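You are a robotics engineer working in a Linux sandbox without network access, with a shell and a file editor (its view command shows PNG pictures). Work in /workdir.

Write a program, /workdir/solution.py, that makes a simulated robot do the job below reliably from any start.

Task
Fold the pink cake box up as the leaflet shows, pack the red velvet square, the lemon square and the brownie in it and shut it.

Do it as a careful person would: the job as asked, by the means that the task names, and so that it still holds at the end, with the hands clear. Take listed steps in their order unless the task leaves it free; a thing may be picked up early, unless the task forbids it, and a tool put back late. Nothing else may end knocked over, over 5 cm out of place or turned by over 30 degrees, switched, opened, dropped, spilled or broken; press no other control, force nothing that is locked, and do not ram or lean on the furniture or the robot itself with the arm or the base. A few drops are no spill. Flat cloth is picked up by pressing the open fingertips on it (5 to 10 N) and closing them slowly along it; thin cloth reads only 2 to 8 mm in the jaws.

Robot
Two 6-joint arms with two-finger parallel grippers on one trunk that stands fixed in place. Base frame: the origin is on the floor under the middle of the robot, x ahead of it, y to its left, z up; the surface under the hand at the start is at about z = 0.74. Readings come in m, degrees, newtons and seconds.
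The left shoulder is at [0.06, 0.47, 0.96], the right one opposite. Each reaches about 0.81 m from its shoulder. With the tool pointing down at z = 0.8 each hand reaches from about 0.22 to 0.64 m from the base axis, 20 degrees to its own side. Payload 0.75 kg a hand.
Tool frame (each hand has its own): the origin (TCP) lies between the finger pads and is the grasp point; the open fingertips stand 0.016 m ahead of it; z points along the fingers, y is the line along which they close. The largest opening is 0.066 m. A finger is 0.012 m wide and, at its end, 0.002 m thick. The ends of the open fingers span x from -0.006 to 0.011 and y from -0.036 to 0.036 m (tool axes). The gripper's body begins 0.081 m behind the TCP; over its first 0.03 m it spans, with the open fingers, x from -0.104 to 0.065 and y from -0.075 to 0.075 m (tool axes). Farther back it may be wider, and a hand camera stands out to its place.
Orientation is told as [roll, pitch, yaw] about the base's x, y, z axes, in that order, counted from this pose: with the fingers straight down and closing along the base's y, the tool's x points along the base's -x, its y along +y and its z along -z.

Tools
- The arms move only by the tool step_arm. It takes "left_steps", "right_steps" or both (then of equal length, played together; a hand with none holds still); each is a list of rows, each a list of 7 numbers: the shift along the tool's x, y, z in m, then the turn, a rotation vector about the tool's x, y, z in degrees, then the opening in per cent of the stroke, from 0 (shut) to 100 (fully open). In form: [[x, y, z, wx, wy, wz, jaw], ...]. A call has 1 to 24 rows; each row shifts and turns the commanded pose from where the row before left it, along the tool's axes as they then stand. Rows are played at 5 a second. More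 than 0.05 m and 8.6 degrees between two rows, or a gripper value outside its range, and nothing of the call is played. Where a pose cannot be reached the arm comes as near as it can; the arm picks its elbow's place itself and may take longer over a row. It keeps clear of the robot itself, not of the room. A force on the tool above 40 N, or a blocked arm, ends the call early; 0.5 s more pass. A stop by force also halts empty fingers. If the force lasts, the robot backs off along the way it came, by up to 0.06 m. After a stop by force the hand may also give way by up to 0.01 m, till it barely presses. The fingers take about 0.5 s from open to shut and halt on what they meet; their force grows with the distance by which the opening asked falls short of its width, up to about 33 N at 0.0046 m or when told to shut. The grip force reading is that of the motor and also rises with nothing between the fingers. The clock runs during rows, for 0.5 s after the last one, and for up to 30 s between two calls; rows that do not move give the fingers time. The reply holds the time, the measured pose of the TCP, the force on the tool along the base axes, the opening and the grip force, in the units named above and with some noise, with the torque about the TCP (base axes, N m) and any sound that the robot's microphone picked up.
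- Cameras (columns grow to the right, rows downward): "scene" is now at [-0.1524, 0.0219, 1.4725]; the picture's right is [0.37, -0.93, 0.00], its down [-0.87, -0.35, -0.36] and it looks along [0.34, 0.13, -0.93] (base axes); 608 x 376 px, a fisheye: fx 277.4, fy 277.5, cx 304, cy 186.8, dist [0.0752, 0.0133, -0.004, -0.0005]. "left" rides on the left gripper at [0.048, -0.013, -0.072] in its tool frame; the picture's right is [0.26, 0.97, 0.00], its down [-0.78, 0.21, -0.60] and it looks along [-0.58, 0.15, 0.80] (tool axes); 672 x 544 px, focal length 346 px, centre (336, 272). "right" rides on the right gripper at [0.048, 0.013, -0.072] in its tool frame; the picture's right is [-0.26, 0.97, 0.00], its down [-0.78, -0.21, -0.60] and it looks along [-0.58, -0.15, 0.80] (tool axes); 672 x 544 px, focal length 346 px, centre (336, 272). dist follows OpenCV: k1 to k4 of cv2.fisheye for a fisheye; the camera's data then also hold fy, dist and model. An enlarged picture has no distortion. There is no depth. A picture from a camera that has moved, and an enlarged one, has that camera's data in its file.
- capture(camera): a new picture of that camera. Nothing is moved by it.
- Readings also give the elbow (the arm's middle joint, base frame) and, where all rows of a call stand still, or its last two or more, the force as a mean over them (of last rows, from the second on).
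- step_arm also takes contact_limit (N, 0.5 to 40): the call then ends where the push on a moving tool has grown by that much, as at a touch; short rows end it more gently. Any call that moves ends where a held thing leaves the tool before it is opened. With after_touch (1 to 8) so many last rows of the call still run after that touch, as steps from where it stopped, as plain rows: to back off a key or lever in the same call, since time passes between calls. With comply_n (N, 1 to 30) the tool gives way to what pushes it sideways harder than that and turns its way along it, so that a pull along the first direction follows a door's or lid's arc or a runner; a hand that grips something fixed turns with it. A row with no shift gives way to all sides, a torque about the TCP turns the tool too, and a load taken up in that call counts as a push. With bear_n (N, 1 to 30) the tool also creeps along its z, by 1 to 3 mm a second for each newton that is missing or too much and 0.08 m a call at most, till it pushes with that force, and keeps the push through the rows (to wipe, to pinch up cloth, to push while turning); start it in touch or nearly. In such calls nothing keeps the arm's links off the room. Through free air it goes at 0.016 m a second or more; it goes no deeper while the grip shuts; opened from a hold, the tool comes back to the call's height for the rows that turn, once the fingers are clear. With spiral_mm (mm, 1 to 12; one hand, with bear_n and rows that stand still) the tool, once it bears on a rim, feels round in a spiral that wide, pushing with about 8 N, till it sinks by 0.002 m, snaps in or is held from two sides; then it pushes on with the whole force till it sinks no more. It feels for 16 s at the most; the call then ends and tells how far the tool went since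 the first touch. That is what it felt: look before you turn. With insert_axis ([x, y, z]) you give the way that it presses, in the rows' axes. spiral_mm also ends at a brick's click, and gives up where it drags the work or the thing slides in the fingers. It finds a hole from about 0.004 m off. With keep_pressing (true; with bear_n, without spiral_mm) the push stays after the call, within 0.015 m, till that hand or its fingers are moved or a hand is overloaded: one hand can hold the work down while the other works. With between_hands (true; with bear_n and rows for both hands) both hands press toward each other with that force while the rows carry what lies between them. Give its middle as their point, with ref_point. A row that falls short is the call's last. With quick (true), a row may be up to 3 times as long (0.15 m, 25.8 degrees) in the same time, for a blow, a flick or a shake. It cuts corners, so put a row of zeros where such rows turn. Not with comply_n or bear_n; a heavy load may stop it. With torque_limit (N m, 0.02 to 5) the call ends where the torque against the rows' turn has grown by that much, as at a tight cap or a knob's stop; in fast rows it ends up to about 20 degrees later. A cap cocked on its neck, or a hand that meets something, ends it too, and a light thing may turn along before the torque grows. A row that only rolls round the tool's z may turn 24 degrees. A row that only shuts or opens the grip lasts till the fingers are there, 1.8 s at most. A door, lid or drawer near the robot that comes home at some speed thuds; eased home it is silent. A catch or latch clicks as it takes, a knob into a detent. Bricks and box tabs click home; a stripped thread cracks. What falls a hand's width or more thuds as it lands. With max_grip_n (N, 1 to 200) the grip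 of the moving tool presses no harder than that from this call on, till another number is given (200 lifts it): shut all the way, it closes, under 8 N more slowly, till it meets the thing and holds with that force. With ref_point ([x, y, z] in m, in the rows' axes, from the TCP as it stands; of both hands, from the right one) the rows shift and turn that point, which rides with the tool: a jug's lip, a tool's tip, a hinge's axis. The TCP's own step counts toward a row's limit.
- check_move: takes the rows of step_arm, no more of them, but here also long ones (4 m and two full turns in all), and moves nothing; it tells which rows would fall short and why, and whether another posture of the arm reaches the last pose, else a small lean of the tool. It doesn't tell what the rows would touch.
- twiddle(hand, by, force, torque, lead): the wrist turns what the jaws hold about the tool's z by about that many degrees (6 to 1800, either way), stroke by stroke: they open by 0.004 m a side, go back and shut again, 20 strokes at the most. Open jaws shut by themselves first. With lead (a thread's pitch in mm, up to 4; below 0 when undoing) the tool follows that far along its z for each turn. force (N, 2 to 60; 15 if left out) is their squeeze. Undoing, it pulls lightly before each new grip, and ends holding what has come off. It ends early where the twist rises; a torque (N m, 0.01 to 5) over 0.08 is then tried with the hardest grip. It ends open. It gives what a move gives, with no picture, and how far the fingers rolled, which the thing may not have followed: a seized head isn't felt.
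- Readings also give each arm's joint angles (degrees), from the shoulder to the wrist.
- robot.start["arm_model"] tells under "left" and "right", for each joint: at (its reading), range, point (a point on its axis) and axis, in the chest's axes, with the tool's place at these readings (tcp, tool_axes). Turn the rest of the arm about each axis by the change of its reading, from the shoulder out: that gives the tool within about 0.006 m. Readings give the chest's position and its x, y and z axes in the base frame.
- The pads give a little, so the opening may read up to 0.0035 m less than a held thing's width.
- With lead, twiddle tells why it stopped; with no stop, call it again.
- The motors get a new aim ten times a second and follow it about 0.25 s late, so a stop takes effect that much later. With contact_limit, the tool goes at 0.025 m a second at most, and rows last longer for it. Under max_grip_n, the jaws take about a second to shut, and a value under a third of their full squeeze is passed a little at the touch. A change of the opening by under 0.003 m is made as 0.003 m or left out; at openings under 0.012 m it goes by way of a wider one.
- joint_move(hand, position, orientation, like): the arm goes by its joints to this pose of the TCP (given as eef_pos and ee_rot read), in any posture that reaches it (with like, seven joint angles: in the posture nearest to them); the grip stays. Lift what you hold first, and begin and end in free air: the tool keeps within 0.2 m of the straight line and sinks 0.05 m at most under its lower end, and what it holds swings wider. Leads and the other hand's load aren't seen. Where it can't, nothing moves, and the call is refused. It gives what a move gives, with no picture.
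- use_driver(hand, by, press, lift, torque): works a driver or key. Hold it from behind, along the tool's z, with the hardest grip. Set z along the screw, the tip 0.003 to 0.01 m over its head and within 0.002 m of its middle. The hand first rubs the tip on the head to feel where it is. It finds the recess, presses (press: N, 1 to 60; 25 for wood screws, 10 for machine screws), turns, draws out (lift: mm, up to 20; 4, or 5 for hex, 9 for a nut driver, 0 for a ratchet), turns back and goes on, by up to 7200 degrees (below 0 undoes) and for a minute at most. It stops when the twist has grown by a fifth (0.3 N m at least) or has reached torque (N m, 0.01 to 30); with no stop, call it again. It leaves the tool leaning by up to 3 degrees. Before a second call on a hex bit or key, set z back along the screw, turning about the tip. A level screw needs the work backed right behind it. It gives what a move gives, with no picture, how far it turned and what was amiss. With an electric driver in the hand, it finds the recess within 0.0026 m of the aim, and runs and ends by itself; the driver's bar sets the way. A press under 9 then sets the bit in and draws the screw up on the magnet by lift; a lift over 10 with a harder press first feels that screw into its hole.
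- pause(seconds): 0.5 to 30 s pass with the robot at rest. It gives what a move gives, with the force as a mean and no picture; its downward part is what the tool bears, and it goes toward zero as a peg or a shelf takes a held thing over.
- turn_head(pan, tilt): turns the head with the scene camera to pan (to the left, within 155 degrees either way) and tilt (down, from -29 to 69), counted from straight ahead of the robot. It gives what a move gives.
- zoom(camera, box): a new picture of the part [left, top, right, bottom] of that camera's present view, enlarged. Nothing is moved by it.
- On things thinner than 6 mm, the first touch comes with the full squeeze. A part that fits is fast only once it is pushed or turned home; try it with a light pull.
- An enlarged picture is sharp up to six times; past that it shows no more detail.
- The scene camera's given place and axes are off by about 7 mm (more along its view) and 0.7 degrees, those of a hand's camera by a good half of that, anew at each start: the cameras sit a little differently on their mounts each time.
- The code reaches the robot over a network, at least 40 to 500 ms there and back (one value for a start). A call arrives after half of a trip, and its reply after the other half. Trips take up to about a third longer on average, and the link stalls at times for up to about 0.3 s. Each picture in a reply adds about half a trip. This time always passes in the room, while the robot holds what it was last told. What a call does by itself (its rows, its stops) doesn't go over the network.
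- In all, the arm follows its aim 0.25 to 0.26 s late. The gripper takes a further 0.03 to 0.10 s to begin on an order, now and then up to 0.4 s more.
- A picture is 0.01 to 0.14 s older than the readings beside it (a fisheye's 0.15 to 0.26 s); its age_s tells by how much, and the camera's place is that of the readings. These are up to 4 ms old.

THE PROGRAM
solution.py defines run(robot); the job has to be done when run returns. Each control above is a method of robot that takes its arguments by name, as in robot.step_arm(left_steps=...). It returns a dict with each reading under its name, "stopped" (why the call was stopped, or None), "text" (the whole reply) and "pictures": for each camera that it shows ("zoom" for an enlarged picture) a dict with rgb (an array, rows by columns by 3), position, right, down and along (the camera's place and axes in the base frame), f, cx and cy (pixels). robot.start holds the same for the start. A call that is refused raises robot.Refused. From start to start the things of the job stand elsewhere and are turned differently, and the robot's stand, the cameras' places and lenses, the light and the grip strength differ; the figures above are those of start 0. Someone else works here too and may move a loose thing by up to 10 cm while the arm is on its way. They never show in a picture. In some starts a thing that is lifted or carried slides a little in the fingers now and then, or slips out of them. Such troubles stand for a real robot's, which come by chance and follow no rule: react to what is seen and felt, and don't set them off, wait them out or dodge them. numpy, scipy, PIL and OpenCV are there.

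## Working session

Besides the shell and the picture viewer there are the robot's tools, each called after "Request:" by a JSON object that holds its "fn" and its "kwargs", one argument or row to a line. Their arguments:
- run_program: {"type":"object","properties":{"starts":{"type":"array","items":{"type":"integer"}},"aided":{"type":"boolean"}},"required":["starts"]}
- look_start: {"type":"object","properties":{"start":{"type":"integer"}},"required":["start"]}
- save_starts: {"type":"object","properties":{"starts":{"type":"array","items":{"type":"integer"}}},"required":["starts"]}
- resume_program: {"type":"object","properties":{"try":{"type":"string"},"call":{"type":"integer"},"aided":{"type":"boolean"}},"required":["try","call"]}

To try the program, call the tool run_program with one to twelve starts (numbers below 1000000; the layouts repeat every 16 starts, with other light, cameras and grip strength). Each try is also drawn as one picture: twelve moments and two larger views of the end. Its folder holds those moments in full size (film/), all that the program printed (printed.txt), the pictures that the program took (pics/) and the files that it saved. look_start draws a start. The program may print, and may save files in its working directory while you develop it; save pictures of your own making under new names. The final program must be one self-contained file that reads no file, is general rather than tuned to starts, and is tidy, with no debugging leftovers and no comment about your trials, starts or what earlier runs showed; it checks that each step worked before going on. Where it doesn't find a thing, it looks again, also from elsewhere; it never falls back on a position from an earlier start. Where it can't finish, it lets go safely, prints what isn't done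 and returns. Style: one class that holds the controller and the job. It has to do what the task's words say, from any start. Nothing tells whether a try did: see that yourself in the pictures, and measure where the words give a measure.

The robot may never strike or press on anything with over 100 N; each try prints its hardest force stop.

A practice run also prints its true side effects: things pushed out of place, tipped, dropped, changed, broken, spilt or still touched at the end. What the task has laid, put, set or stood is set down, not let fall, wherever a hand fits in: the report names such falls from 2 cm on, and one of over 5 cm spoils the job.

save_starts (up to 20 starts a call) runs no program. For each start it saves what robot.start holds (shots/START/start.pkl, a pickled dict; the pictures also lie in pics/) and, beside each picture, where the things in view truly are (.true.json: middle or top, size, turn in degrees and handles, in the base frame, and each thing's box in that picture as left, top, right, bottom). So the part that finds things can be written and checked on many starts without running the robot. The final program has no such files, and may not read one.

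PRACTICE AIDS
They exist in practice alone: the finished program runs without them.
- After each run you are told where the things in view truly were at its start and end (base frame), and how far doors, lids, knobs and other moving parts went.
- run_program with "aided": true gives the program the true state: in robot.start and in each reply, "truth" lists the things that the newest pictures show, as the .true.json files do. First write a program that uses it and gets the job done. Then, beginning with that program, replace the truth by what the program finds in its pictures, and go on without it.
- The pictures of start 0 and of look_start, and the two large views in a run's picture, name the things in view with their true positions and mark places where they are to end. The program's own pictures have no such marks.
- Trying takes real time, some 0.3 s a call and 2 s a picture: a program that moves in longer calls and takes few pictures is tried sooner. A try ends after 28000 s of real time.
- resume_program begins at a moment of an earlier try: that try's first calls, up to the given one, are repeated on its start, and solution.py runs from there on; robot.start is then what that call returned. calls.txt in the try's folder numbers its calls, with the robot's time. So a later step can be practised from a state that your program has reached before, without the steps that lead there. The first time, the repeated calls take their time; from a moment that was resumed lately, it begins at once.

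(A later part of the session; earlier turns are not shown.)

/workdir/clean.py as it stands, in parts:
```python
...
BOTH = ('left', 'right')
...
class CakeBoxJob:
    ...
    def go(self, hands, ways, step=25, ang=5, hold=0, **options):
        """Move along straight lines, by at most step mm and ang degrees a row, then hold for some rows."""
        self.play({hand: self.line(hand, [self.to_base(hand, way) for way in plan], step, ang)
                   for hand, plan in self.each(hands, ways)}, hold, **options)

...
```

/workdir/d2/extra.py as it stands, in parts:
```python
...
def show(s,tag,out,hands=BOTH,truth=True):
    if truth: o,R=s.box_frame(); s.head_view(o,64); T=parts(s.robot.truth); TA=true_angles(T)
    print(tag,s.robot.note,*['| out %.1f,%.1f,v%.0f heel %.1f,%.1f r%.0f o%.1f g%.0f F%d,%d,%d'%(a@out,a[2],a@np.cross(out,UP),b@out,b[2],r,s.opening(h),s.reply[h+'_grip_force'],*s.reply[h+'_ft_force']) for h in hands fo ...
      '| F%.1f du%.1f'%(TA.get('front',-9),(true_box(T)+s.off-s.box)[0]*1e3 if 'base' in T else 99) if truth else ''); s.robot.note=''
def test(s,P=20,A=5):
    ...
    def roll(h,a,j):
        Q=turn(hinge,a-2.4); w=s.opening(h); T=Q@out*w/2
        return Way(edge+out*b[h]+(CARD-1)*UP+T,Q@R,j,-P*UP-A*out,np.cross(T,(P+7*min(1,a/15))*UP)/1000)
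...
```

```bash
cd /workdir && cat src/p4_fold.py src/p5_cakes.py src/p6_job.py
```

```text
    # ------------------------------------------------------------------ ways of handling the card

    def expect(self, changes):
        """Note the hinge angles that the next look should find if the step works."""
        self.expected.update(changes)

    def pinch(self, name, at, R, angles, lead=0., force=ZERO, moment=0., jaw=0.):
        """The waypoint that holds a panel at a place of the flat blank, turned ahead of it by `lead`."""
        Q, t = panel_poses({**self.angle, **angles})[name]
        axis = Q @ PANELS[name].axis
        return Way(Q @ [*at, CARD / 2] + t, turn(axis, lead) @ Q @ R, jaw, np.array(force, float), axis * moment)

    def take_hold(self, hands, way, height, grip):
        """Come along the open fingers to the waypoint and pinch there."""
        plans = dict(self.each(hands, way))
        self.fly(hands, lambda hand: drawn_back(plans[hand], 38), height)
        self.go(hands, lambda hand: [plans[hand]], step=10, hold=1)
        self.settle(hands, rounds=2)
        self.set_jaws(hands, 0, 5, max_grip_n=grip)

    def pin_floor(self, hand, u=2, v=52, lean=-16):
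        """Hold the floor down with both fingertips; return the call that takes the hand away again."""
        jaw = 26 if hand in self.locked else STROKE

        def way(z, v=v, force=0):
            R = leaning(lean, 0, x=U + .6 * V * (v > 200))
            return Way(np.array([u - z / 4, v, z]), R, jaw, -force * UP)

        self.fly(hand, way(85, 230), 90)
        self.go(hand, [way(85), way(14)], step=20, hold=1)
        self.settle(hand, 2)
        self.go(hand, [way(3.5), way(3.5, force=16)], step=4, hold=2)
        return lambda: self.go(hand, [way(4), way(20), way(85), way(85, 230)], step=20)

    def carry_box(self, way):
        """Take both hands, each at way(hand, heading of the box), and the box with them to the work place."""
        gap = WORK_PLACE - self.box
        count = int((np.hypot(*gap[:2]) * 1000 + abs(gap[2]) * 140) / 5) + 1
        places = [self.box + gap * (k + 1) / count for k in range(count)]
        self.box = WORK_PLACE.copy()
        self.play({hand: self.line(hand, [self.to_base(hand, way(hand, place[2]), place) for place in places], 25, 8)
                   for hand in BOTH}, 2)
        lag = {hand: self.aim(hand).p - self.reached(hand).p for hand in BOTH}

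        def beyond(hand):
            goal = way(hand, 0)
            return [goal._replace(p=goal.p + [lag[hand][0], (lag[hand][1] - lag[OTHER[hand]][1]) / 2, 0])]

        self.go(BOTH, beyond, step=3, hold=2)

    def prise(self, hands, edge, out, R, span, top, press, grip, lift):
        """Lift a panel: one finger bears behind its crease, the other squeezes its edge, and the hand rolls."""
        hinge = np.cross(out, UP)
        edge = np.array([*edge, 4.9 * abs(R[2, 0])])

        def nudge(gap, z):
            Q = turn(hinge, -6)
            return Way(edge + z * UP + out * gap - Q @ out * span / 2, Q @ R, span)

        def way(hand, roll, z, jaw, press=0., lift=0.):
            now, width = self.reached(hand), self.opening(hand) + 1
            heel = (now.p - edge) @ out - abs(now.R[:, 1] @ out) * width / 2
            Q = turn(hinge, roll - np.degrees(CARD / span))
            half = Q @ out * (jaw or width) / 2
            moment = np.cross(half, 2 * lift * Q @ UP + press * UP) / 1000
            return Way(edge + out * heel + (CARD + z) * UP + half, Q @ R, jaw, -press * UP, moment)

        def move(stages, **options):
            self.go(hands, lambda hand: [way(hand, *stage) for stage in stages], **options)

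        self.fly(hands, nudge(6, 7), 85)
        self.settle(hands, .8)
        self.go(hands, [nudge(6, .5), nudge(-7, .5)], step=2, hold=1)
        move([(0, -.3, span, 3, -2), (0, -.3, span, press, -3)], step=2, ang=2, hold=1)
        move([(0, -.3, 0, press, -2)], hold=6, max_grip_n=grip)
        move([(a, 0, 0, press, lift * min(1, a / 15)) for a in np.arange(4, top + 1, 4)], hold=1)
        move([(.7 * top, 0, 0, .8 * press), (.4 * top, 0, 0, .5 * press),
              (.4 * top, 1, span), (.3 * top, 4, STROKE), (.2 * top, 70, STROKE)], step=10, ang=3)

    # ------------------------------------------------------------------ the leaflet's steps

    def slide_blank(self):
        """Slide the blank to the work place under the fingertips of both hands."""
        spot = (70, 95, 2) if self.angle['back'] < 20 else (0, 142, 2)

        def way(hand, heading=self.box[2], force=8):
            R = expm(-SIDE[hand] * heading * UP) @ leaning(0, 16, x=-U)
            return touching(spot, R, -UP, force=-force * UP)

        self.fly(BOTH, lambda hand: drawn_back(way(hand), 14), 100)
        self.settle(BOTH, 2)
        self.go(BOTH, lambda hand: [way(hand, force=0), way(hand)], step=4, hold=2)
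        self.carry_box(way)
        self.rise(BOTH, 25)

    def shift_box(self):
        """Move the standing box by its side walls."""
        def way(z, jaw):
            return Way(np.array([0, 104.5, z]), leaning(0, 8, x=-U), jaw)

        self.take_hold(BOTH, way(42, 33), 90, 15)
        self.go(BOTH, [way(45, 0)])
        self.carry_box(lambda *_: way(45, 0))
        self.go(BOTH, [way(42, 0)], hold=1)
        self.let_go(BOTH, 33, 50)

    def prise_front(self):
        now = self.angle['front']
        self.expect({'front': np.interp(now, [0, 15, 30], [8, 35, 68])})
        self.prise(BOTH, (-44 - 58 * cosd(now), 95), -U, leaning(0, 18, y=U), STROKE, 28 if now < 4 else 48, 15, 14, 3.5)

    def prise_wing(self):
        now = self.angle['right wing']
        self.expect({'right wing': now + 8})
        self.prise('right', (151, 97.2 + 47.8 * cosd(now)), V, leaning(-37, 0, y=V), 59, 32, 14, 10, 3)

    def roll_back(self):
        """Take the lid by its right wing and swing it, and the back wall with it, far over the floor."""
        top = 148
        self.expect({'back': 78, 'right wing': 10, 'front': self.angle['front']})

        def way(a, load=1.):
            skew = np.interp(a, [10, 60, 110, 150], [8, 32, 32, 22])
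            force = [np.interp(a, [5, 20, 60, 75, 90, 105, 125, 150], f) * load for f in (
                [0, -1.5, -4.5, -4.5, -3.5, -2, -1, 0], [0] * 8, [0, 4, 0, -5, -11, -12, -10, -8])]
            angles = {'back': a, 'lid': np.interp(a, [0, 20, 110, 150], [0, 5, 6, 12]) * load,
                      'left wing': np.interp(a, [10, 30, 60, 90, 150], [53, 42, 28, 12, -30])}
            return self.pinch('left wing', (140, 119), frame((-sind(skew), -cosd(skew), 0), UP), angles, force=force)

        def scoop(u, v, z):
            return touching((u, v, z), leaning(0, 46, y=UP), -UP, 46)

        unpin = self.pin_floor('left', -2, -10, -20)
        self.fly('right', scoop(150, 156, 6), 70)
        self.settle('right')
        self.go('right', [scoop(150, 138, 5), scoop(148, 130, 10), scoop(144, 124, 20), scoop(142, 116, 20)], step=3)
        self.go('right', [way(10, 0)], step=3, hold=5, max_grip_n=20)
        self.go('right', [way(a) for a in (15, *range(20, 91, 10))], step=8, ang=4, hold=1)
        unpin()
        self.go('right', [way(a) for a in np.linspace(98, top, 8)], step=8, ang=4, hold=1)
        self.go('right', [way(a, max(.15, (a - 95) / (top - 95))) for a in np.linspace(top - 8, 96, 7)], step=8, ang=4)
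        self.let_go('right', STROKE, 80)

    def sweep_ear(self, hand, wall):
        """Sweep an ear inward with the shut fingertips."""
        g, leans = (-1, [6, 6, 10]) if wall == 'front' else (1, [12, 0, -8])
        self.expect({f'{hand} {wall} ear': 70, wall: self.angle[wall]})

        def way(a, r=29, gap=0, force=0.):
            Q, t = panel_poses({wall: self.angle[wall] + 6 * cosd(a) * (gap == 0)})[wall]
            normal = Q @ [0, -sind(a), cosd(a)]
            p = Q @ [62 * g, 105 + r * cosd(a), CARD / 2 + r * sind(a)] + t - normal * (CARD / 2 + gap)
            R = leaning(np.interp(a, [0, 70, 150], leans), 42, x=-U)
            return touching(p, R, normal * [1, 1, 0], force=normal * force)

        self.fly(hand, way(0, 56, 20), 70)
        self.go(hand, [way(0, 29, 16)], step=10)
        self.go(hand, [way(a, force=2.5 * min(1, a / 15)) for a in range(0, 136, 15)], step=5, hold=1)
        self.go(hand, [way(a) for a in (120, 105, 90, 75)] + [way(65, 29, 8), way(65, 45, 45)], step=8)

    def fold_ears(self, hand):
        unpin = self.pin_floor(OTHER[hand])
        for wall in ('front', 'back'):
            if self.angle[f'{hand} {wall} ear'] < EAR_IN:
                self.sweep_ear(hand, wall)
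        unpin()

    def side_edge(self, hand):
        """Where the free edge of a side's inner wall is."""
        return side_point(*(self.angle[f'{hand} {part}'] for part in ('outer', 'top', 'inner')), 54.6)[0]

    def prise_side(self, hand):
        self.expect({hand + ' inner': self.angle[hand + ' inner'] + 9, hand + ' outer': 0})
        self.prise(hand, (-22, self.side_edge(hand)[1]), V, leaning(-16, 0, y=V), 59, 32, 18, 14, 6)

    def lift_side(self, hand):
        """Scoop a side up from below with one finger, so that it stays part way up."""
        self.expect({hand + ' outer': 31, hand + ' inner': 12})

        def way(v, z, lean=38, force=ZERO):
            return touching((-8, v, z), leaning(6, lean, x=-U), -UP, STROKE, force)

        def swung(a):
            r = np.interp(a, [10, 40], [109, 102])
            return way(108 + r * cosd(a), r * sind(a), np.interp(a, [0, 30, 80], [38, 44, 34]),
                       (0, -2 * sind(a), 2 * cosd(a)))

        unpin = self.pin_floor(OTHER[hand])
        self.fly(hand, way(238, 6), 70)
        self.settle(hand, .7)
        self.go(hand, [way(232, 3), way(224, 3, force=-V), way(222, 8, force=UP - 2 * V),
                       way(218, 18, force=2 * UP - 2 * V)], step=3)
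        self.go(hand, [swung(a) for a in range(14, 81, 6)], step=6, hold=1)
        self.go(hand, [way(108 + 102 * cosd(a), 102 * sind(a)) for a in (60, 45, 30)] + [way(250, 70)], step=15)
        unpin()

    def roll_side(self, hand):
        """Stand the outer wall up, roll the inner wall over the ears and squeeze the two together."""
        outer, top, inner = (self.angle[f'{hand} {part}'] for part in ('outer', 'top', 'inner'))
        self.expect({hand + ' outer': 90, hand + ' top': 88, hand + ' inner': 92, 'front': self.angle['front']})

        def way(outer, top, inner, r, gap=0, force=3):
            p, normal = side_point(outer, top, inner, r, gap)
            bend = outer + top + inner
            lean = np.interp(bend, [100, 180, 220, 260], [36, 28, 16, 4])
            R = leaning(np.interp(bend, [200, 260], [0, -14]), lean, x=-U)
            backing = np.interp(bend, [110, 150, 180, 230, 250, 270], [120, 128, 124, 120, 113, 110])
            jaw = np.clip((backing - p[1]) / cosd(lean), 0, STROKE) * (bend > 115)
            return Way(p + R[:, 1] * (jaw / 2 + np.interp(bend, [140, 220], [2.2, 0])), R, jaw,
                       normal * force * (gap == 0))

        unpin = self.pin_floor(OTHER[hand])
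        self.fly(hand, way(outer, top, inner, 68, 14), 70)
        self.go(hand, [way(outer, top, inner, 42, 12), way(outer, top, inner, 42, 1)], step=8)
        self.go(hand, [way(outer + 10, top + 4, inner + 3, 42, 0, 1)] + [way(*stage) for stage in (
            (55, 6, 18, 40, 0, 2), (70, 8, 20, 40), (88, 10, 22, 40), (90, 22, 32, 42), (90, 35, 35, 43),
            (86, 50, 40, 44), (82, 62, 45, 45), (80, 72, 52, 46), (80, 78, 60, 47), (84, 82, 68, 48),
            (88, 85, 78, 49, 0, 1))], step=6, hold=1)
        self.go(hand, [way(90, 85, 95, 49, 0, 0)._replace(jaw=0)], step=3, hold=6, max_grip_n=200)
        self.set_jaws(hand, 20, 3)
        self.rise(hand, 70)
        unpin()

    def seat_tab(self, hand):
        """Press on a side wall's top until its tab clicks into the slot."""
        def way(z, force=0):
            return Way(np.array([0., 101, z]), leaning(-10, 0, x=V), 0, -force * UP)

        self.expect({hand + ' outer': 90})
        self.fly(hand, way(75), 90)
        self.settle(hand)
        self.go(hand, [way(64), way(60, 14)], step=2, hold=3)
        self.go(hand, [way(62), way(90)], step=10)

    def stand_front(self):
        """Bring the front wall upright, where the ears' friction keeps it."""
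        now = self.angle['front']
        self.expect({'front': 90})

        def way(a, *load, **jaw):
            return self.pinch('front', (-77, 30), frame((cosd(12), -sind(12), 0), UP), {'front': a}, *load, **jaw)

        self.take_hold('left', way(now, 8, jaw=36), 110, 200)
        self.go('left', [way(now + 5, 5, -5 * UP, .1), way(max(80, now + 5), 7, -10 * UP, .3),
                         way(88, 8, -10 * UP, .35)], step=5, ang=3, hold=2)
        self.go('left', [way(85, 0, -3 * UP)])
        self.let_go('left', 20, 50)

    def fold_flap(self):
        """Bend the tuck flap over with both hands; it is left springy, which later holds the lid shut."""
        now, top, rest = self.angle['flap'], 118, 65
        self.expect({'flap': 61, 'back': self.angle['back']})

        def way(a, load=0., jaw=0):
            return self.pinch('flap', (218, 70), frame((-cosd(70), -sind(70), 0), UP), {'flap': a},
                              6 * load, (-1, 0, -4) if load else ZERO, .18 * load, jaw)

        self.take_hold(BOTH, way(now, jaw=40), 150, 30)
        self.go(BOTH, [way(a, min(1, (a - now) / 20)) for a in np.linspace(now + 6, top, 15)], step=8, ang=4, hold=1)
        self.go(BOTH, [way(rest + k * (top - rest), k) for k in (.75, .5, .25, .01)], step=8, ang=4)
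        self.let_go(BOTH, 15, 60)

    def fold_wings(self):
        """Bend both wings past square, one after the other, while the other hand steadies the lid."""
        top, rest = 104, 56
        self.expect({'left wing': 54, 'right wing': 54, 'back': self.angle['back']})

        def way(a, load=0., jaw=0):
            return self.pinch('left wing', (146, 126), frame((-cosd(44), -sind(44), 0), -UP), {'left wing': a},
                              5 * load, (-1, 0, -3) if load else ZERO, .15 * load, jaw)

        self.take_hold(BOTH, lambda hand: way(self.angle[hand + ' wing'], jaw=40), 130, 25)
        self.go(BOTH, lambda hand: [way(a, 1) for a in np.linspace(self.angle[hand + ' wing'], rest, 5)[1:]],
                step=8, ang=4, hold=1)
        for hand in BOTH:
            self.go(hand, [way(a, 1) for a in np.linspace(rest + 8, top, 5)], step=8, ang=4, hold=1)
            self.go(hand, [way(rest + k * (top - rest), k) for k in (.75, .5, .25, .01)], step=8, ang=4)
        self.let_go(BOTH, 15, 60)

    def tuck_wings(self):
        """Fold the wings flat on the lid, so that they stay square to it, and raise the lid by them."""
        R = frame((-sind(14), -cosd(14), 0), UP)
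        self.expect({'left wing': 100, 'right wing': 100, 'back': 89, 'lid': 6})

        def way(a, gap=0., push=0., **angles):
            normal = np.array([0, -sind(a), cosd(a)])
            p = np.array([149, 97.2 + 36 * cosd(a), CARD / 2 + 36 * sind(a)]) - normal * (CARD / 2 + gap)
            jaw = np.clip(p[2] - np.interp(a, [100, 125, 165], [-8, -4, 0]), 0, STROKE)
            Q, t = panel_poses({**self.angle, **angles})['lid']
            return Way(Q @ (p - UP * jaw / 2) + t, Q @ R, jaw, Q @ (normal * [1, 1, 0]) * push)

        def beside(v, height, jaw):
            Q, t = panel_poses({'back': 89, 'lid': 2})['lid']
            return Way(Q @ [149, v, height] + t, Q @ R, jaw)

        now = {hand: self.angle[hand + ' wing'] for hand in BOTH}
        self.fly(BOTH, lambda hand: drawn_back(way(now[hand], 1), 25), 130)
        self.go(BOTH, lambda hand: [drawn_back(way(now[hand], 1), 3)], step=8)
        self.settle(BOTH, rounds=2)
        self.go(BOTH, lambda hand: [way(a, 0, 3.5 * min(1, (a - now[hand]) / 30))
                                    for a in np.linspace(now[hand] + 8, 160, 11)], step=6, hold=1, max_grip_n=200)
        self.set_jaws(BOTH, 0, 5)
        back = self.angle['back']
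        self.go(BOTH, [way(172, back=back + k * (90 - back), lid=lid)._replace(jaw=0, force=-U - 6 * UP)
                       for k, lid in ((.3, 8), (.65, 12), (1, 11), (.95, 2))], step=8, hold=1)
        self.go(BOTH, [beside(63, 10, 26), beside(68, 25, STROKE)], step=4, hold=2)
        self.go(BOTH, [beside(135, 25, STROKE)], step=15)

    def shut_lid(self):
        """Straddle the lid's front crease, curl the flap in and steer it down behind the front wall."""
        flap, start = self.angle['flap'], self.angle['back'] + self.angle['lid'] - 90
        self.expect({'lid': 85, 'flap': 95})
        hinge = np.array([43, 68, 59.4])

        def along(a):
            return np.array([-sind(a), 0, cosd(a)])

        def way(tip, tilt, jaw, force):
            R = turn(V, -tilt) @ leaning(0, 29, y=U)
            return Way(tip - 4.9 * R[:, 0], R, jaw, np.array([force[0], 0, -force[1]], float))

        def steer(lid, flap, tilt, force, gap=0):
            ridge = hinge + 84.2 * along(lid)
            outer = ridge + 28 * along(lid + flap) + (CARD / 2 + gap) * along(lid + flap - 90)
            across, normal = along(tilt - 90), along(lid - 90)
            jaw = np.clip((CARD / 2 + gap - (outer - ridge) @ normal) / (across @ normal), 0, 64)
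            return way(outer + across * jaw / 2, tilt, jaw, force)

        def push(lid, tilt, force, gap=0):
            inner = hinge + 54 * along(lid) + (CARD / 2 + gap) * along(lid - 90)
            return way(inner - along(tilt - 90) * 32, tilt, 64, (0, force))

        self.fly(BOTH, steer(start, flap, -18, (0, 0), 12), 190)
        self.settle(BOTH, rounds=2)
        self.go(BOTH, [steer(*stage) for stage in (
            (start, flap + 10, -18, (0, 1)), (start + 3, 88, -18, (0, 3)), (start + 8, 105, -14, (.5, 4)),
            (start + 12, 118, -8, (1, 4)), (30, 116, -2, (1, 4)), (40, 116, 2, (1, 4)), (47, 116, 5, (1, 4)),
            (54, 114, 6, (1.5, 4)), (60, 111, 7, (1.5, 4)), (65, 108, 8, (1, 4)))], step=5, hold=1, max_grip_n=200)
        self.go(BOTH, [push(67, 4, 4), push(78, 0, 5), push(90, 0, 7)], step=4, hold=2)
        self.go(BOTH, [push(90, 0, 0), push(90, 0, 0, 15), push(90, 0, 0, 60)], step=6)

    def press_lid(self):
        def way(z, force=0):
            return touching((-26, 55, z), leaning(0, 16, x=-U), -UP, 0, -force * UP)

        self.expect({'lid': 90})
        self.fly(BOTH, way(95), 115)
        self.settle(BOTH, rounds=2)
        self.go(BOTH, [way(72), way(58, 5), way(57, 9)], step=3, hold=3)
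        self.go(BOTH, [way(60, 1), way(70), way(100)], step=5)

    # ------------------------------------------------------------------ cakes

    def clear_cakes(self):
        pass

    def pack_cakes(self):
        pass

    # ------------------------------------------------------------------ the job

    def attempt(self, action, *arguments):
        """Do one action, get free if it goes wrong, and look at the result."""
        try:
            action(*arguments)
        except Trouble as trouble:
            print(f'{action.__name__}: {trouble}')
            self.back_off()
        self.look()

    def ensure(self, goal, next_action, tries):
        """Do what next_action() names, until it names nothing more."""
        for _ in range(tries):
            action = next_action()
            if not action:
                return
            self.attempt(*action)
        if next_action():
            raise Trouble(goal)

    def strayed(self, distance, degrees):
        gap = self.box - WORK_PLACE
        return np.hypot(*gap[:2]) * 1000 > distance or abs(np.degrees(gap[2])) > degrees

    def get_bearings(self):
        for hand in BOTH:
            self.anchor(hand)
        self.rest()
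        self.reply = self.robot.turn_head(pan=0, tilt=50)
        self.head.fisheye = self.robot.capture(camera='scene')['pictures']['scene']
        for _ in range(3):
            if not self.find_blank():
                continue
            surveyed = self.survey()
            self.rest()
            if surveyed:
                view = self.box_view()
                self.align_head_camera(view)
                if self.track(view)[1] < .02:
                    return
            self.head.error, self.head.backdrop = np.zeros(6), None
        raise Trouble('the flat box was not found')

    def next_for_front(self):
        if self.angle['front'] < 58:
            return (self.slide_blank,) if self.strayed(15, 5) else (self.prise_front,)

    def next_for_back(self):
        if self.angle['back'] < 60:
            return (self.prise_wing,) if self.angle['right wing'] < 10 else (self.roll_back,)

    def next_for_ears(self):
        for hand in BOTH:
            if min(self.angle[hand + ' front ear'], self.angle[hand + ' back ear']) < EAR_IN:
                return (self.slide_blank,) if self.strayed(20, 6) else (self.fold_ears, hand)

    def next_for_sides(self):
        for hand in ('right', 'left'):
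            if hand not in self.locked:
                if self.angle[hand + ' outer'] > 80:
                    return self.lock_side, hand
                if not self.locked and self.strayed(20, 6):
                    return self.slide_blank,
                if self.angle[hand + ' outer'] > 18:
                    return self.roll_side, hand
                return (self.prise_side, hand) if self.side_edge(hand)[2] < 6 else (self.lift_side, hand)

    def lock_side(self, hand):
        self.seat_tab(hand)
        self.locked.add(hand)

    def next_for_lid_parts(self):
        if self.strayed(12, 4):
            return self.shift_box,
        if self.angle['front'] < 85:
            return self.stand_front,
        if self.angle['flap'] < 45:
            return self.fold_flap,
        if min(self.angle['left wing'], self.angle['right wing']) < 40:
            return self.fold_wings,

    def next_for_shutting(self):
        if self.angle['lid'] > 60:
            return None
        if self.strayed(12, 4) and self.angle['back'] < 80:
            return self.shift_box,
        if min(self.angle['left wing'], self.angle['right wing']) < 88:
            return self.tuck_wings,
        return self.shut_lid,

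    def raise_front(self):
        self.ensure('the front wall is not up', self.next_for_front, 8)

    def raise_back(self):
        self.ensure('the back wall is not up', self.next_for_back, 6)

    def turn_ears_in(self):
        self.ensure('the ears are not folded in', self.next_for_ears, 7)

    def lock_sides(self):
        self.ensure('the side walls are not locked', self.next_for_sides, 18)

    def fold_lid_parts(self):
        self.ensure('the tuck flap and the wings are not folded', self.next_for_lid_parts, 10)

    def shut(self):
        self.ensure('the lid is not shut', self.next_for_shutting, 6)
        self.attempt(self.press_lid)

    def steps(self):
        return [self.get_bearings, self.clear_cakes, self.raise_front, self.raise_back, self.turn_ears_in,
                self.lock_sides, self.fold_lid_parts, self.pack_cakes, self.shut]

    def run(self):
        try:
            for step in self.steps():
                step()
        except Trouble as trouble:
            print('Not done:', trouble)


def run(robot):
    CakeBoxJob(robot).run()
```

```bash
cd /workdir && cat src/p3_eyes.py; echo ------; cat d2/hook.py; echo ------; cat d2/extra.py; echo -----; cat b.sh d2/ed.py
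```

```text
    # ------------------------------------------------------------------ hand cameras

    def hand_view(self, hand):
        picture = self.robot.capture(camera=hand)['pictures'][hand]
        return SimpleNamespace(hand=hand, q=self.joints(hand), rgb=picture['rgb'], given=pinhole(picture))

    def hand_camera(self, view, errors=None):
        p, R = self.actual(view.hand, view.q, errors)[:2]
        offset, axes = self.arm[view.hand].camera
        return view.given._replace(p=p + R @ offset, R=R @ axes)

    def find_camera_mount(self, hand, views):
        """Place a hand's camera relative to the fingertips, by the open fingers' outlines in its pictures."""
        image = blur(np.median([view.rgb.max(2) for view in views], 0), .8)
        given = views[0].given
        guess = given._replace(p=np.array([.0483, -.0128 * SIDE[hand], -.0728]),
                               R=self.nominal(hand, views[0].q)[1].T @ given.R)
        X, along = [], []
        for g in (1, -1):
            for corner, slope in (([-.0027, g * .0333, .016], [-.351, g * .0955, -1]),
                                  ([.0071, g * .0355, .016], [.202, g * .4385, -1])):
                X += [np.add(corner, np.multiply(slope, d)) for d in np.linspace(.002, .04, 12)]
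                along += [slope] * 12
            X += [[x, g * .0333, .016] for x in np.linspace(-.001, .005, 6)]
            along += [U] * 6
        X = np.array(X)
        inside = np.column_stack([np.full(len(X), .002), np.sign(X[:, 1]) * .0345, X[:, 2] - .004])

        def contrast(uv):
            v = sample(image, uv)
            return (v[:, 4:] - v[:, :-4]) * (v[:, :-4] < 100)

        cam = fit_edges(guess, X, np.array(along), X - inside, contrast, (45, 30, 15, 8, 4, 3), [.004] * 6).cam
        self.arm[hand].camera = (cam.p - TIP, cam.R)

    def locate_camera(self, view):
        """Fit a hand camera's pose in the box frame (in metres) to the outline of the flat blank."""
        rgb = blur(view.rgb, .8)
        pink = rgb[..., 0] - rgb[..., 1]
        square = np.ones((9, 9), 'u1')
        dark = cv2.dilate(cv2.morphologyEx(np.uint8(rgb.max(2) < 75), cv2.MORPH_OPEN, square), square).astype('f4')
        clear = panel_at(CUTS.p + 6 * CUTS.normal) < 0
        X, out = (CUTS.p[clear] + UP * CARD / 2) / 1000, CUTS.normal[clear]

        def contrast(uv):
            v = sample(pink, uv)
            seen = (uv > 3).all(2) & (uv < np.subtract(pink.shape[::-1], 3)).all(2) & (sample(dark, uv) == 0)
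            return (v[:, :-4] - v[:, 4:]) * seen[:, 2:-2]

        origin, axes = self.box_frame()
        cam = self.hand_camera(view)
        guess = cam._replace(p=axes.T @ (cam.p - origin), R=axes.T @ cam.R)
        return fit_edges(guess, X, np.cross(out, UP), out, contrast, (60, 50, 40, 30, 20, 14, 8, 5, 4, 4),
                         [.02] * 3 + [.12] * 3)

    def survey(self):
        """Measure the arms' errors and the blank's pose from both hands' pictures of the flat blank."""
        views = []
        place = np.r_[np.clip(self.box[0], .34, .40), self.box[1], 0]
        for k, (u, v, z, roll, pitch, spin) in enumerate(SURVEY):
            way = Way(np.array([u, v, z], float), from_rpy([roll, pitch, 0]) @ turn(UP, spin), STROKE)
            if k == 0:
                self.fly(BOTH, way, 150, place)
            else:
                self.play({hand: self.line(hand, [self.to_base(hand, way, place)], 25, 5) for hand in BOTH}, 1)
            self.settle(BOTH)
            views += [self.hand_view(hand) for hand in BOTH]
        for hand in BOTH:
            self.find_camera_mount(hand, [view for view in views if view.hand == hand])
        fits = [(view, self.locate_camera(view)) for view in views]
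        floor = np.diag([.0005] * 3 + [.002] * 3) ** 2
        fits = [(view, fit.cam, np.linalg.cholesky(np.linalg.inv(fit.covariance + floor)).T)
                for view, fit in fits if fit.matched > max(70, .85 * fit.found)]
        if min(sum(view.hand == hand for view, _, _ in fits) for hand in BOTH) < 5:
            return False

        def residuals(x):
            errors = dict(zip(BOTH, x[3:].reshape(2, -1)))
            origin, axes = self.box_frame(x[:3])
            terms = [e / ARM_SPREAD for e in errors.values()]
            for view, seen, weight in fits:
                cam = self.hand_camera(view, errors[view.hand])
                terms.append(weight @ np.r_[axes.T @ (cam.p - origin) - seen.p, logm(axes.T @ cam.R @ seen.R.T)])
            return np.concatenate(terms)

        fit = least_squares(residuals, np.r_[self.box, np.zeros(2 * len(ARM_SPREAD))],
                            x_scale=.01, loss='soft_l1', f_scale=2, max_nfev=12)
        if np.std(fit.fun) > 2.5:
            return False
        self.box = fit.x[:3]
        for hand, errors in zip(BOTH, fit.x[3:].reshape(2, -1)):
            self.arm[hand].errors = errors
        return True

    # ------------------------------------------------------------------ head camera

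    def head_view(self, point, half_width, half_height=None):
        """An enlarged picture around a point in the base frame; its size is in pixels of the plain view."""
        eye = self.head.fisheye
        ray = pinhole(eye).R.T @ (point - eye['position'])
        K = np.array([[eye['f'], 0, eye['cx']], [0, eye['fy'], eye['cy']], [0, 0, 1]])
        centre = cv2.fisheye.distortPoints((ray[:2] / ray[2])[None, None], K, np.array(eye['dist']))[0, 0]
        half = np.array([half_width, half_height or half_width])
        box = np.r_[centre - half, centre + half].astype(int).tolist()
        picture = self.robot.zoom(camera='scene', box=box)['pictures']['zoom']
        return SimpleNamespace(rgb=picture['rgb'], given=pinhole(picture))

    def head_camera(self, view, error=None):
        """The view's camera, shifted and turned about the work place by its measured error."""
        error = self.head.error if error is None else error
        pivot = np.array([WORK_PLACE[0] + .05, 0, TABLE])
        Q = expm(error[3:])
        return view.given._replace(p=pivot + Q @ (view.given.p - pivot) + error[:3], R=Q @ view.given.R)

    def box_view(self):
        """A picture of the box with its pinkness and how much each pixel counts."""
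        origin, axes = self.box_frame()
        view = self.head_view(origin + axes @ [.04, 0, .02], 64 if len(self.locked) == 2 else 86)
        view.pink, view.weight = pinkness(view.rgb)
        if self.head.backdrop:
            earlier, mask = self.head.backdrop
            pixels = np.dstack(np.meshgrid(*(np.arange(1., n, 2) for n in view.rgb.shape[1::-1])))
            view.weight *= 1 - sample(mask, project(earlier, view.given.p + rays(view.given, pixels)) / 2)
        return view

    def draw_box(self, cam, box, angles, shape):
        origin, axes = self.box_frame(box)
        return draw_card(cam._replace(p=axes.T @ (cam.p - origin) * 1000, R=axes.T @ cam.R), angles, shape)

    def find_blank(self):
        """Find the flat blank anywhere on the table before the robot."""
        view = self.head_view(np.array([.42, 0, TABLE]), 150, 90)
        cells = table_grid(4)
        pink = sample(pinkness(view.rgb)[0], project(self.head_camera(view), cells) / 2)
        pink = cv2.copyMakeBorder(pink, *[63] * 4, cv2.BORDER_CONSTANT, value=0)
        offsets = np.dstack(np.mgrid[-252:253:4, -252:253:4])
        best = (0,)
        for heading in range(-88, 90, 2):
            shape = np.float32(panel_at(offsets @ turn(UP, heading)[:2, :2]) >= 0)
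            template = 1.5 * shape - .5 * cv2.dilate(shape, disc(13))
            _, score, _, (col, row) = cv2.minMaxLoc(cv2.matchTemplate(pink, template, cv2.TM_CCORR) / shape.sum())
            best = max(best, (score, *cells[row, col, :2], np.radians(heading)))
        if best[0] < .7:
            return False
        self.box = np.array(best[1:])
        return True

    def align_head_camera(self, view):
        """Correct the head camera so that it shows the flat blank where the hands' cameras found it."""
        def model(error):
            return self.draw_box(self.head_camera(view, error), self.box, {}, view.pink.shape)

        self.head.error = descend(model, view, np.zeros(6), np.zeros(6), np.array([.015] * 3 + [.012] * 3),
                                  np.array([.001, .001, .003, .01, .01, .005]), (10, 8, 4, 4, 2, 1.2, 1.2))
        blank = cv2.dilate(model(self.head.error), disc(9))
        other = cv2.dilate(np.float32((view.pink > .3) & (blank < .1)), disc(5))
        self.head.backdrop = (view.given, cv2.copyMakeBorder(other[1:-1, 1:-1], *[1] * 4, cv2.BORDER_CONSTANT, value=0))

    def track(self, view):
        """Fit the box's pose and hinge angles to a picture; tell the share of the box that doesn't match."""
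        cam = self.head_camera(view)
        prior = np.r_[self.box, [self.expected.get(n, self.angle[n]) for n in HINGES]]
        spread = np.r_[.02, .02, .1, [25 if n in self.expected else 2 if n == 'lid' else 6 for n in HINGES]]
        steps = np.r_[.001, .001, .008, [1 if n in ('back', 'lid') or 'outer' in n else 2 for n in HINGES]]

        def model(x):
            return self.draw_box(cam, x[:3], dict(zip(HINGES, x[3:])), view.pink.shape)

        def cost(x):
            wrong = np.minimum(blur((model(x) - view.pink) * view.weight, 1.5) ** 2, .3)
            return wrong.sum() + 2 * np.log1p(((x - prior) / spread) ** 2).sum()

        def scan(x, names):
            for k, name in enumerate(HINGES, 3):
                if name in names:
                    x = min([x] + [np.r_[x[:k], a, x[k + 1:]] for a in range(0, 112, 3)], key=cost)
            return x

        stiff = np.r_[1, 1, 1, [.1 if n in ('back', 'lid') else .01 for n in HINGES]]
        x = descend(model, view, prior, prior, spread * stiff, steps, (10, 6, 3))
        x = descend(model, view, scan(x, ['front', *self.expected]), prior, spread / 4, steps, (4, 2))
        x = descend(model, view, scan(x, self.expected), prior, spread, steps, (2, 1.2, 1.2))
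        drawn = model(x)
        wrong = np.abs(blur((drawn - view.pink) * view.weight, 1.5)) * (cv2.dilate(drawn, disc(11)) > .5) > .5
        return x, wrong.sum() / max(drawn.sum(), 1)

    def look(self):
        """With the hands at rest, see where the box stands and how far each hinge is folded."""
        self.rest()
        view = self.box_view()
        x, misfit = self.track(view)
        self.box, self.angle = x[:3], dict(zip(HINGES, x[3:]))
        self.expected = {}
        return misfit

------

# ======================================================================= dev hook
import pickle, time, glob, os
np.set_printoptions(precision=1,suppress=True,linewidth=200)
MOCK=False; LAG=[]
def short(n):
    w=n.replace('pink cake box','').split()
    if not w: return 'base'
    if w[0] in BOTH: return w[0]+' '+{'front':'front ear','back':'back ear','lid':'wing','outer':'outer','wall':'top','inner':'inner'}[w[1]]
    return {'tuck':'flap'}.get(w[0],w[0])
def abbr(n): return n.replace('left ','L').replace('right ','R').replace('front ear','fe').replace('back ear','be').replace('outer','o').replace('inner','i').replace('top','t').replace('wing','w').replace('front','F').replace('back','B').replace('flap','fl')
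def parts(truth): return {short(t['name']):t for t in truth or [] if t['name'].startswith('pink') and 'inside' not in t['name']}
def true_angles(T):
    A={n:t['now'] for n,t in T.items() if 'now' in t}
    if 'base' not in T: return A
    y=np.radians(T['base']['yaw']+90)
    def el(k,sg):
        X=[np.array(T[g+k]['axis'])*m*sg for g,m in(('left ',1),('right ',-1)) if g+k in T]
        if X: x=np.mean(X,0); return (np.degrees(np.arctan2(x[2],sg*(x[0]*np.cos(y)+x[1]*np.sin(y))))+60)%360-60
    for n,a in(('back',el('back ear',1)),('front',el('front ear',-1))):
        if n not in A and a is not None: A[n]=a
    a=el('wing',1)
    if 'lid' not in A and a is not None and 'back' in A: A['lid']=a-A['back']
    return A
def true_box(T):
    A=panel_poses(true_angles(T)); M=[[0,0]]; X=[T['base']['centre'][:2]]
    for n,t in T.items():
        par=PANELS[n].parent
        if 'pivot' in t and (par=='base' or n.endswith('ear')):
            p=PANELS[n].pivot.copy()
            if n.endswith('ear'): p[0]=73.25*np.sign(PANELS[n].shape[0][0])
            M.append((A[par][0]@p+A[par][1])[:2]/1000); X.append(t['pivot'][:2])
    M=np.array(M)@[1,1j]; X=np.array(X)@[1,1j]; a=np.angle(((X-X.mean())*(M-M.mean()).conj()).sum()) if len(M)>2 else np.radians(T['base']['yaw']+90); c=X.mean()-M.mean()*np.exp(1j*a)
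    return np.array([c.real,c.imag,a])
class Spy:
    def __init__(c,r,n=0): c.r=r; c.n=n; c.start=r.start; c.Refused=r.Refused; c.truth=r.start.get('truth'); c.log=[]; c.note=''
    def __getattr__(c,k):
        def f(**kw):
            c.n+=1; r=getattr(c.r,k)(**kw)
            if r.get('pictures'): c.truth=r.get('truth'); c.pic=list(r['pictures'].values())[0]
            if r.get('heard'): c.note+=' <%s>'%r['heard'][:20]
            if r.get('stopped'): c.note+=' STOP#%d(%s)'%(c.n,r['stopped'][:28])
            if k=='step_arm': c.log.append((c.n,{x:r[x] for x in r if x.endswith(('force','opening','eef_pos'))}))
            return r
        return f
class Dev(CakeBoxJob):
    off=None; prev={}; tag=''; shown=False; tries=0
    def play(s,paths,hold=0,**kw):
        super().play(paths,hold,**kw)
        if MOCK or s.reply['stopped']: return
        for h in paths:
            a=s.arm[h]; q=a.q+(a.lead[1]*(1+a.sense)+a.lead[-1]*(1-a.sense))/2-s.sag(h,a.q); fr=sys._getframe(1).f_code.co_name
            if not a.load.any() and (fr in('fly','settle','survey')): LAG.append((h,fr,q,s.joints(h),a.q,a.sense.copy(),s.nominal(h,s.joints(h)),s.reply[h+'_ft_force']))
    def keep(s,name,**kw): pickle.dump(dict(pic=s.robot.pic,truth=s.robot.truth,**kw),open('%s%03d.pk'%(name,s.robot.n),'wb'))
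    def state(s): return {k:v for k,v in vars(s).items() if k not in('robot','reply') and not callable(v)}
    def mark(s):
        if not MOCK: pickle.dump(plain(dict(s.state(),calls=s.robot.n)),open('s%03d.pkl'%s.robot.n,'wb'))
    def track(s,view):
        t=time.process_time(); before=plain(dict(box=s.box,angle=s.angle,expected=s.expected,head=s.head,locked=s.locked)); x,m=super().track(view); s.keep('v',before=before,tag=s.tag)
        A=dict(zip(HINGES,x[3:])); T=parts(s.robot.truth); TA=true_angles(T); pose='%d,%d,%.0f'%(*((x[:2]-WORK_PLACE[:2])*1e3).round(),np.degrees(x[2]))
        if 'base' in T:
            d=x[:3]-true_box(T)
            if s.off is None: s.off=d; pose+=' off%s'%(d*[1e3,1e3,57.3])
            e=(d-s.off)*[1e3,1e3,57.3]
            if np.abs(e*[1,1,3]).max()>2: pose+=' ERR%s'%e
            if T['base']['tilt']>1: pose+=' TILT%d'%T['base']['tilt']
        show=[n for n in HINGES if n in s.expected and abs(A[n]-s.angle[n])>2 or abs(TA.get(n,A[n])-s.prev.get(n,0))>5]
        print('#%d'%s.robot.n,s.tag+s.robot.note,'|',' '.join('%s%d'%(abbr(n),round(A[n]))+('' if n not in TA and not T else '?' if n not in TA else '(%d)'%round(TA[n]) if abs(TA[n]-A[n])>3 else '') for n in show),'|',pose,'m%.0f'%(m*1e3) if m>.004 else '')
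        s.prev=dict(s.prev,**{n:TA.get(n,A[n]) for n in show}); s.robot.note=''; return x,m
    def attempt(s,action,*a):
        s.tag=action.__name__+''.join(' '+str(x)[0] for x in a); s.tries+=1
        if s.tries>getattr(s,'limit',99): raise Trouble('dev limit')
        super().attempt(action,*a); s.mark()
    def peek(s,tag='',at=(0,0,40),half=64):
        if MOCK: return
        o,R=s.box_frame(); s.head_view(o+R@np.array(at)/1000,half); T=parts(s.robot.truth); TA=true_angles(T); P=getattr(s,'pk',s.prev)
        s.pk=dict(P,**{n:a for n,a in TA.items() if abs(a-P.get(n,0))>1.5}); pose=''
        if 'base' in T: pose='d%d,%d,%d t%d'%(*((true_box(T)+s.off-s.box)*[1e3,1e3,57.3]).round(),T['base']['tilt'])
        print('  ',tag,s.robot.note,'|',*['%s%d'%(abbr(n),round(a)) for n,a in TA.items() if abs(a-P.get(n,0))>1.5],'|',pose,*[h[0]+'%d,%d,%d'%tuple((s.to_box(h,s.joints(h)).p-s.aim(h).p).round())+' F%d,%d,%d'%tuple(s.reply[h+'_ft_force'])+' o%.0f'%s.opening(h) for h in BOTH if s.aim(h).p[1]<330]); s.robot.note=''
    def watch(s,name,pieces=1,**view):
        """peek after every go() of that primitive"""
        f=getattr(s,name); plain_go=s.go
        def go(hands,ways,*a,**kw):
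            n=1 if callable(ways) or len(ways)<5 else pieces
            for k in range(n):
                plain_go(hands,ways if n==1 else ways[len(ways)*k//n:len(ways)*(k+1)//n],*a,**kw); s.peek('L%d.%d'%(sys._getframe(1).f_lineno,k),**view)
        def g(*a):
            s.go=go
            try: return f(*a)
            finally: del s.go
        g.__name__=name; setattr(s,name,g)
import sys
def plain(x):
    if isinstance(x,Camera): return ('CAM',*x)
    if isinstance(x,SimpleNamespace): return SimpleNamespace(**plain(vars(x)))
    if isinstance(x,dict): return {k:plain(v) for k,v in x.items()}
    if type(x) in(tuple,list): return type(x)(plain(v) for v in x)
    return x
def unplain(x):
    if type(x)==tuple and len(x)==5 and isinstance(x[0],str) and x[0]=='CAM': return Camera(*x[1:])
    if isinstance(x,SimpleNamespace): return SimpleNamespace(**unplain(vars(x)))
    if isinstance(x,dict): return {k:unplain(v) for k,v in x.items()}
    if type(x) in(tuple,list): return type(x)(unplain(v) for v in x)
    return x
def begin(robot,resume=None):
    s=Dev(Spy(robot))
    if resume:
        run_,n=resume.split('/'); S=unplain(pickle.load(open(glob.glob('/workdir/runs/%s/s%03d.pkl'%(run_+'_*'*('_' not in run_),int(n)))[0],'rb'))); s.robot.n=S.pop('calls'); S.pop('limit',0); vars(s).update(S); s.tries=0
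    return s
def play(s,first=None,last=None):
    steps=s.steps(); names=[f.__name__ for f in steps]; t=time.time()
    try:
        for f in steps[names.index(first) if first else 0:names.index(last)+1 if last else None]: f(); s.mark()
    except Trouble as e: print('NOT DONE:',e,s.robot.note)
    finally: print('end #%d sim %ds real %ds cpu %ds'%(s.robot.n,s.reply['time'],time.time()-t,time.process_time())); pickle.dump(s.robot.log,open('log.pk','wb')); pickle.dump(LAG,open('lag.pk','wb'))
------
def tips(s,h,out):
    w=s.reached(h); y=w.R[:,1]*np.sign(w.R[:,1]@out); o=s.opening(h); c=4.9*abs(w.R[2,0])
    return w.p+y*o/2-c*UP, w.p-y*o/2-c*UP, np.degrees(np.arcsin(y[2]))
def show(s,tag,out,hands=BOTH,truth=True):
    if truth: o,R=s.box_frame(); s.head_view(o,64); T=parts(s.robot.truth); TA=true_angles(T)
    print(tag,s.robot.note,*['| out %.1f,%.1f,v%.0f heel %.1f,%.1f r%.0f o%.1f g%.0f F%d,%d,%d'%(a@out,a[2],a@np.cross(out,UP),b@out,b[2],r,s.opening(h),s.reply[h+'_grip_force'],*s.reply[h+'_ft_force']) for h in hands for a,b,r in[tips(s,h,out)]],
      '| F%.1f du%.1f'%(TA.get('front',-9),(true_box(T)+s.off-s.box)[0]*1e3 if 'base' in T else 99) if truth else ''); s.robot.note=''
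def test(s,P=20,A=5):
    out=-U; hinge=np.cross(out,UP); R=leaning(0,18,y=U); edge=np.array([-102,95,4.9*abs(R[2,0])]); span=66
    def at(gap,z,roll,press=0,share=.5,jaw=66,w=66,push=0):
        Q=turn(hinge,roll); T=Q@out*w/2
        return Way(edge+out*gap+z*UP-T,Q@R,jaw,-press*UP-push*out,np.cross(T,-(2*share-1)*press*UP)/1000)
    s.fly(BOTH,at(6,7,-7),85); s.settle(BOTH,.8)
    s.go(BOTH,[at(6,0,-6),at(-7,0,-6)],step=2,hold=1); show(s,'nudged',out)
    g={h:tips(s,h,out)[0]@out-102 for h in BOTH}
    s.go(BOTH,lambda h:[at(g[h],-1,-2.4,3),at(g[h],-1,-2.4,P,.2,push=A)],step=2,ang=2,hold=2); show(s,'press',out)
    b={h:tips(s,h,out)[1]@out-102 for h in BOTH}
    s.go(BOTH,lambda h:[at(g[h],-1,-2.4,P,.2,57,push=A)],hold=3); show(s,'jaw',out)
    def roll(h,a,j):
        Q=turn(hinge,a-2.4); w=s.opening(h); T=Q@out*w/2
        return Way(edge+out*b[h]+(CARD-1)*UP+T,Q@R,j,-P*UP-A*out,np.cross(T,(P+7*min(1,a/15))*UP)/1000)
    for a,j in((4,57),(8,54),(12,54),(16,51),(20,51),(24,48),(28,48),(34,48)):
        s.go(BOTH,lambda h:[roll(h,a,j)],ang=2,hold=1); show(s,'a%d'%a,out)
        if max(map(s.opening,BOTH))<j+1: break
-----
#!/bin/bash
# b.sh 'python lines of run(robot)': dev build; no argument: clean build
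cd /workdir; cat src/p*.py > clean.py; python3 -m py_compile clean.py || exit 1
if [ -z "$1" ]; then cp clean.py solution.py; else (cat clean.py d2/hook.py; [ -f d2/extra.py ] && cat d2/extra.py; echo "def run(robot):"; echo "$1" | sed 's/^/    /') > solution.py; python3 -m py_compile solution.py; fi
"""ed(file_prefix, old, new): exact single replacement in src"""
import glob
def ed(p,a,b,n=1):
    f=glob.glob('/workdir/src/%s*'%p)[0] if not p.startswith('/') else p; s=open(f).read()
    assert s.count(a)>=1 and (n==0 or s.count(a)==n),(p,s.count(a),a[:70]); open(f,'w').write(s.replace(a,b))
def redef(p,name,new):
    """replace a whole method or function"""
    import re
    f=glob.glob('/workdir/src/%s*'%p)[0]; s=open(f).read(); m=re.search(r'^( *)def %s\(.*?(?=^\1(def |class |# ---|@)|^[A-Z]|\Z)'%name,s,re.S|re.M); ind=m.group(1)
    open(f,'w').write(s[:m.start()]+(new.strip('\n')+('\n\n' if ind else '\n\n\n') if new.strip() else '')+s[m.end():])
```

```bash
cd /workdir && ls runs | tail -12 && cat runs/063*/printed.txt && python3 d2/lg.py 063 80 110 | tail -30; cat d2/lg.py
```

```text
054_start7
055_start7
056_start7
057_start7
058_start7
059_start7
060_start7
061_start1
061_start13
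061_start15
062_start13
063_start13
nudged  | out 95.3,0.9,v96 heel 29.7,7.5 r-6 o65.9 g0 F-8,9,4 | out 95.2,0.3,v95 heel 30.1,7.1 r-6 o65.5 g0 F-7,-7,3 | F-0.0 du5.7
press  | out 95.8,-1.2,v96 heel 29.9,1.3 r-2 o65.9 g0 F-14,0,22 | out 93.9,-1.1,v96 heel 28.5,1.7 r-2 o65.5 g0 F-12,2,26 | F0.0 du6.3
jaw  | out 92.9,-1.1,v97 heel 29.8,1.5 r-2 o63.2 g13 F-10,-2,25 | out 92.6,-1.2,v97 heel 28.2,1.6 r-3 o64.4 g12 F-11,3,26 | F0.0 du7.3
a4  | out 92.6,2.7,v98 heel 29.4,1.4 r1 o63.2 g13 F-17,1,22 | out 92.5,2.9,v97 heel 28.1,1.7 r1 o64.4 g12 F-14,0,24 | F4.0 du7.3
a8  | out 92.2,6.6,v98 heel 29.3,1.3 r5 o63.2 g11 F-15,-1,21 | out 91.8,6.9,v97 heel 28.0,1.7 r5 o64.0 g12 F-14,1,22 | F7.9 du7.6
a12  | out 90.5,10.3,v98 heel 28.3,1.2 r8 o62.8 g13 F-17,-2,21 | out 90.1,10.9,v97 heel 26.8,1.7 r8 o64.0 g12 F-16,0,24 | F11.7 du8.5
Traceback (most recent call last):
  File "solution.py", line 1392, in run
    s=begin(robot,'061_start13/80'); test(s)
                                     ~~~~^^^
  File "solution.py", line 1389, in test
    s.go(BOTH,lambda h:[roll(h,a,j)],ang=2,hold=1); show(s,'a%d'%a,out)
    ~~~~^^^^^^^^^^^^^^^^^^^^^^^^^^^^^^^^^^^^^^^^^^
  File "solution.py", line 511, in go
    self.play({hand: self.line(hand, [self.to_base(hand, way) for way in plan], step, ang)
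    ~~~~~~~~~^^^^^^^^^^^^^^^^^^^^^^^^^^^^^^^^^^^^^^^^^^^^^^^^^^^^^^^^^^^^^^^^^^^^^^^^^^^^^
  File "solution.py", line 1300, in play
    super().play(paths,hold,**kw)
    ~~~~~~~~~~~~^^^^^^^^^^^^^^^^^
  File "solution.py", line 484, in play
    raise Trouble('the arm was stopped: ' + why)
<run_path>.Trouble: the arm was stopped: stopped in row 3 (left hand): the force on the tool passed its limit at 40 N (the readings are from after the stop); the commanded pose is now the measured one
import pickle,sys,glob,numpy as np
np.set_printoptions(precision=0,suppress=True)
L=pickle.load(open(glob.glob('/workdir/runs/%s/log.pk'%(sys.argv[1]+'_*'*('_' not in sys.argv[1])))[0],'rb')); a,b=map(int,sys.argv[2:4])
for n,r in L:
    if a<=n<=b: print(n,*['%s %s F%s |%d| o%d'%(h[0],np.array(r[h+'_eef_pos'])*1e3,np.array(r[h+'_ft_force']),np.linalg.norm(r[h+'_ft_force']),r[h+'_opening']*1e3) for h in('left','right')])Traceback (most recent call last):
  File "/workdir/d2/lg.py", line 3, in <module>
    L=pickle.load(open(glob.glob('/workdir/runs/%s/log.pk'%(sys.argv[1]+'_*'*('_' not in sys.argv[1])))[0],'rb')); a,b=map(int,sys.argv[2:4])
                       ~~~~~~~~~~~~~~~~~~~~~~~~~~~~~~~~~~~~~~~~~~~~~~~~~~~~~~~~~~~~~~~~~~~~~~~~~~~~~~~~^^^
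IndexError: list index out of range
```

```bash
cd /workdir && python3 - <<'E'
s=open('d2/extra.py').read()
s=s.replace("def test(s,P=20,A=5):","def test(s,P=20,A=5,G=12,ang=2):")
s=s.replace("P,.2,57,push=A)],hold=3)","P,.2,57,push=A)],hold=4,max_grip_n=G)")
s=s.replace("        s.go(BOTH,lambda h:[roll(h,a,j)],ang=2,hold=1); show(s,'a%d'%a,out)\n","        try: s.go(BOTH,lambda h:[roll(h,a,j)],ang=ang,hold=1)\n        except Trouble: show(s,'stop',out); break\n        show(s,'a%d'%a,out)\n")
s=s.replace("((4,57),(8,54),(12,54),(16,51),(20,51),(24,48),(28,48),(34,48))","((4,57),(8,57),(12,57),(16,57),(20,57),(24,57),(28,57),(32,57),(36,57),(40,57))")
open('d2/extra.py','w').write(s)
E
./b.sh "s=begin(robot,'061_start13/80'); test(s,15,3,11,1.4)"
```

```text
(no output)
```

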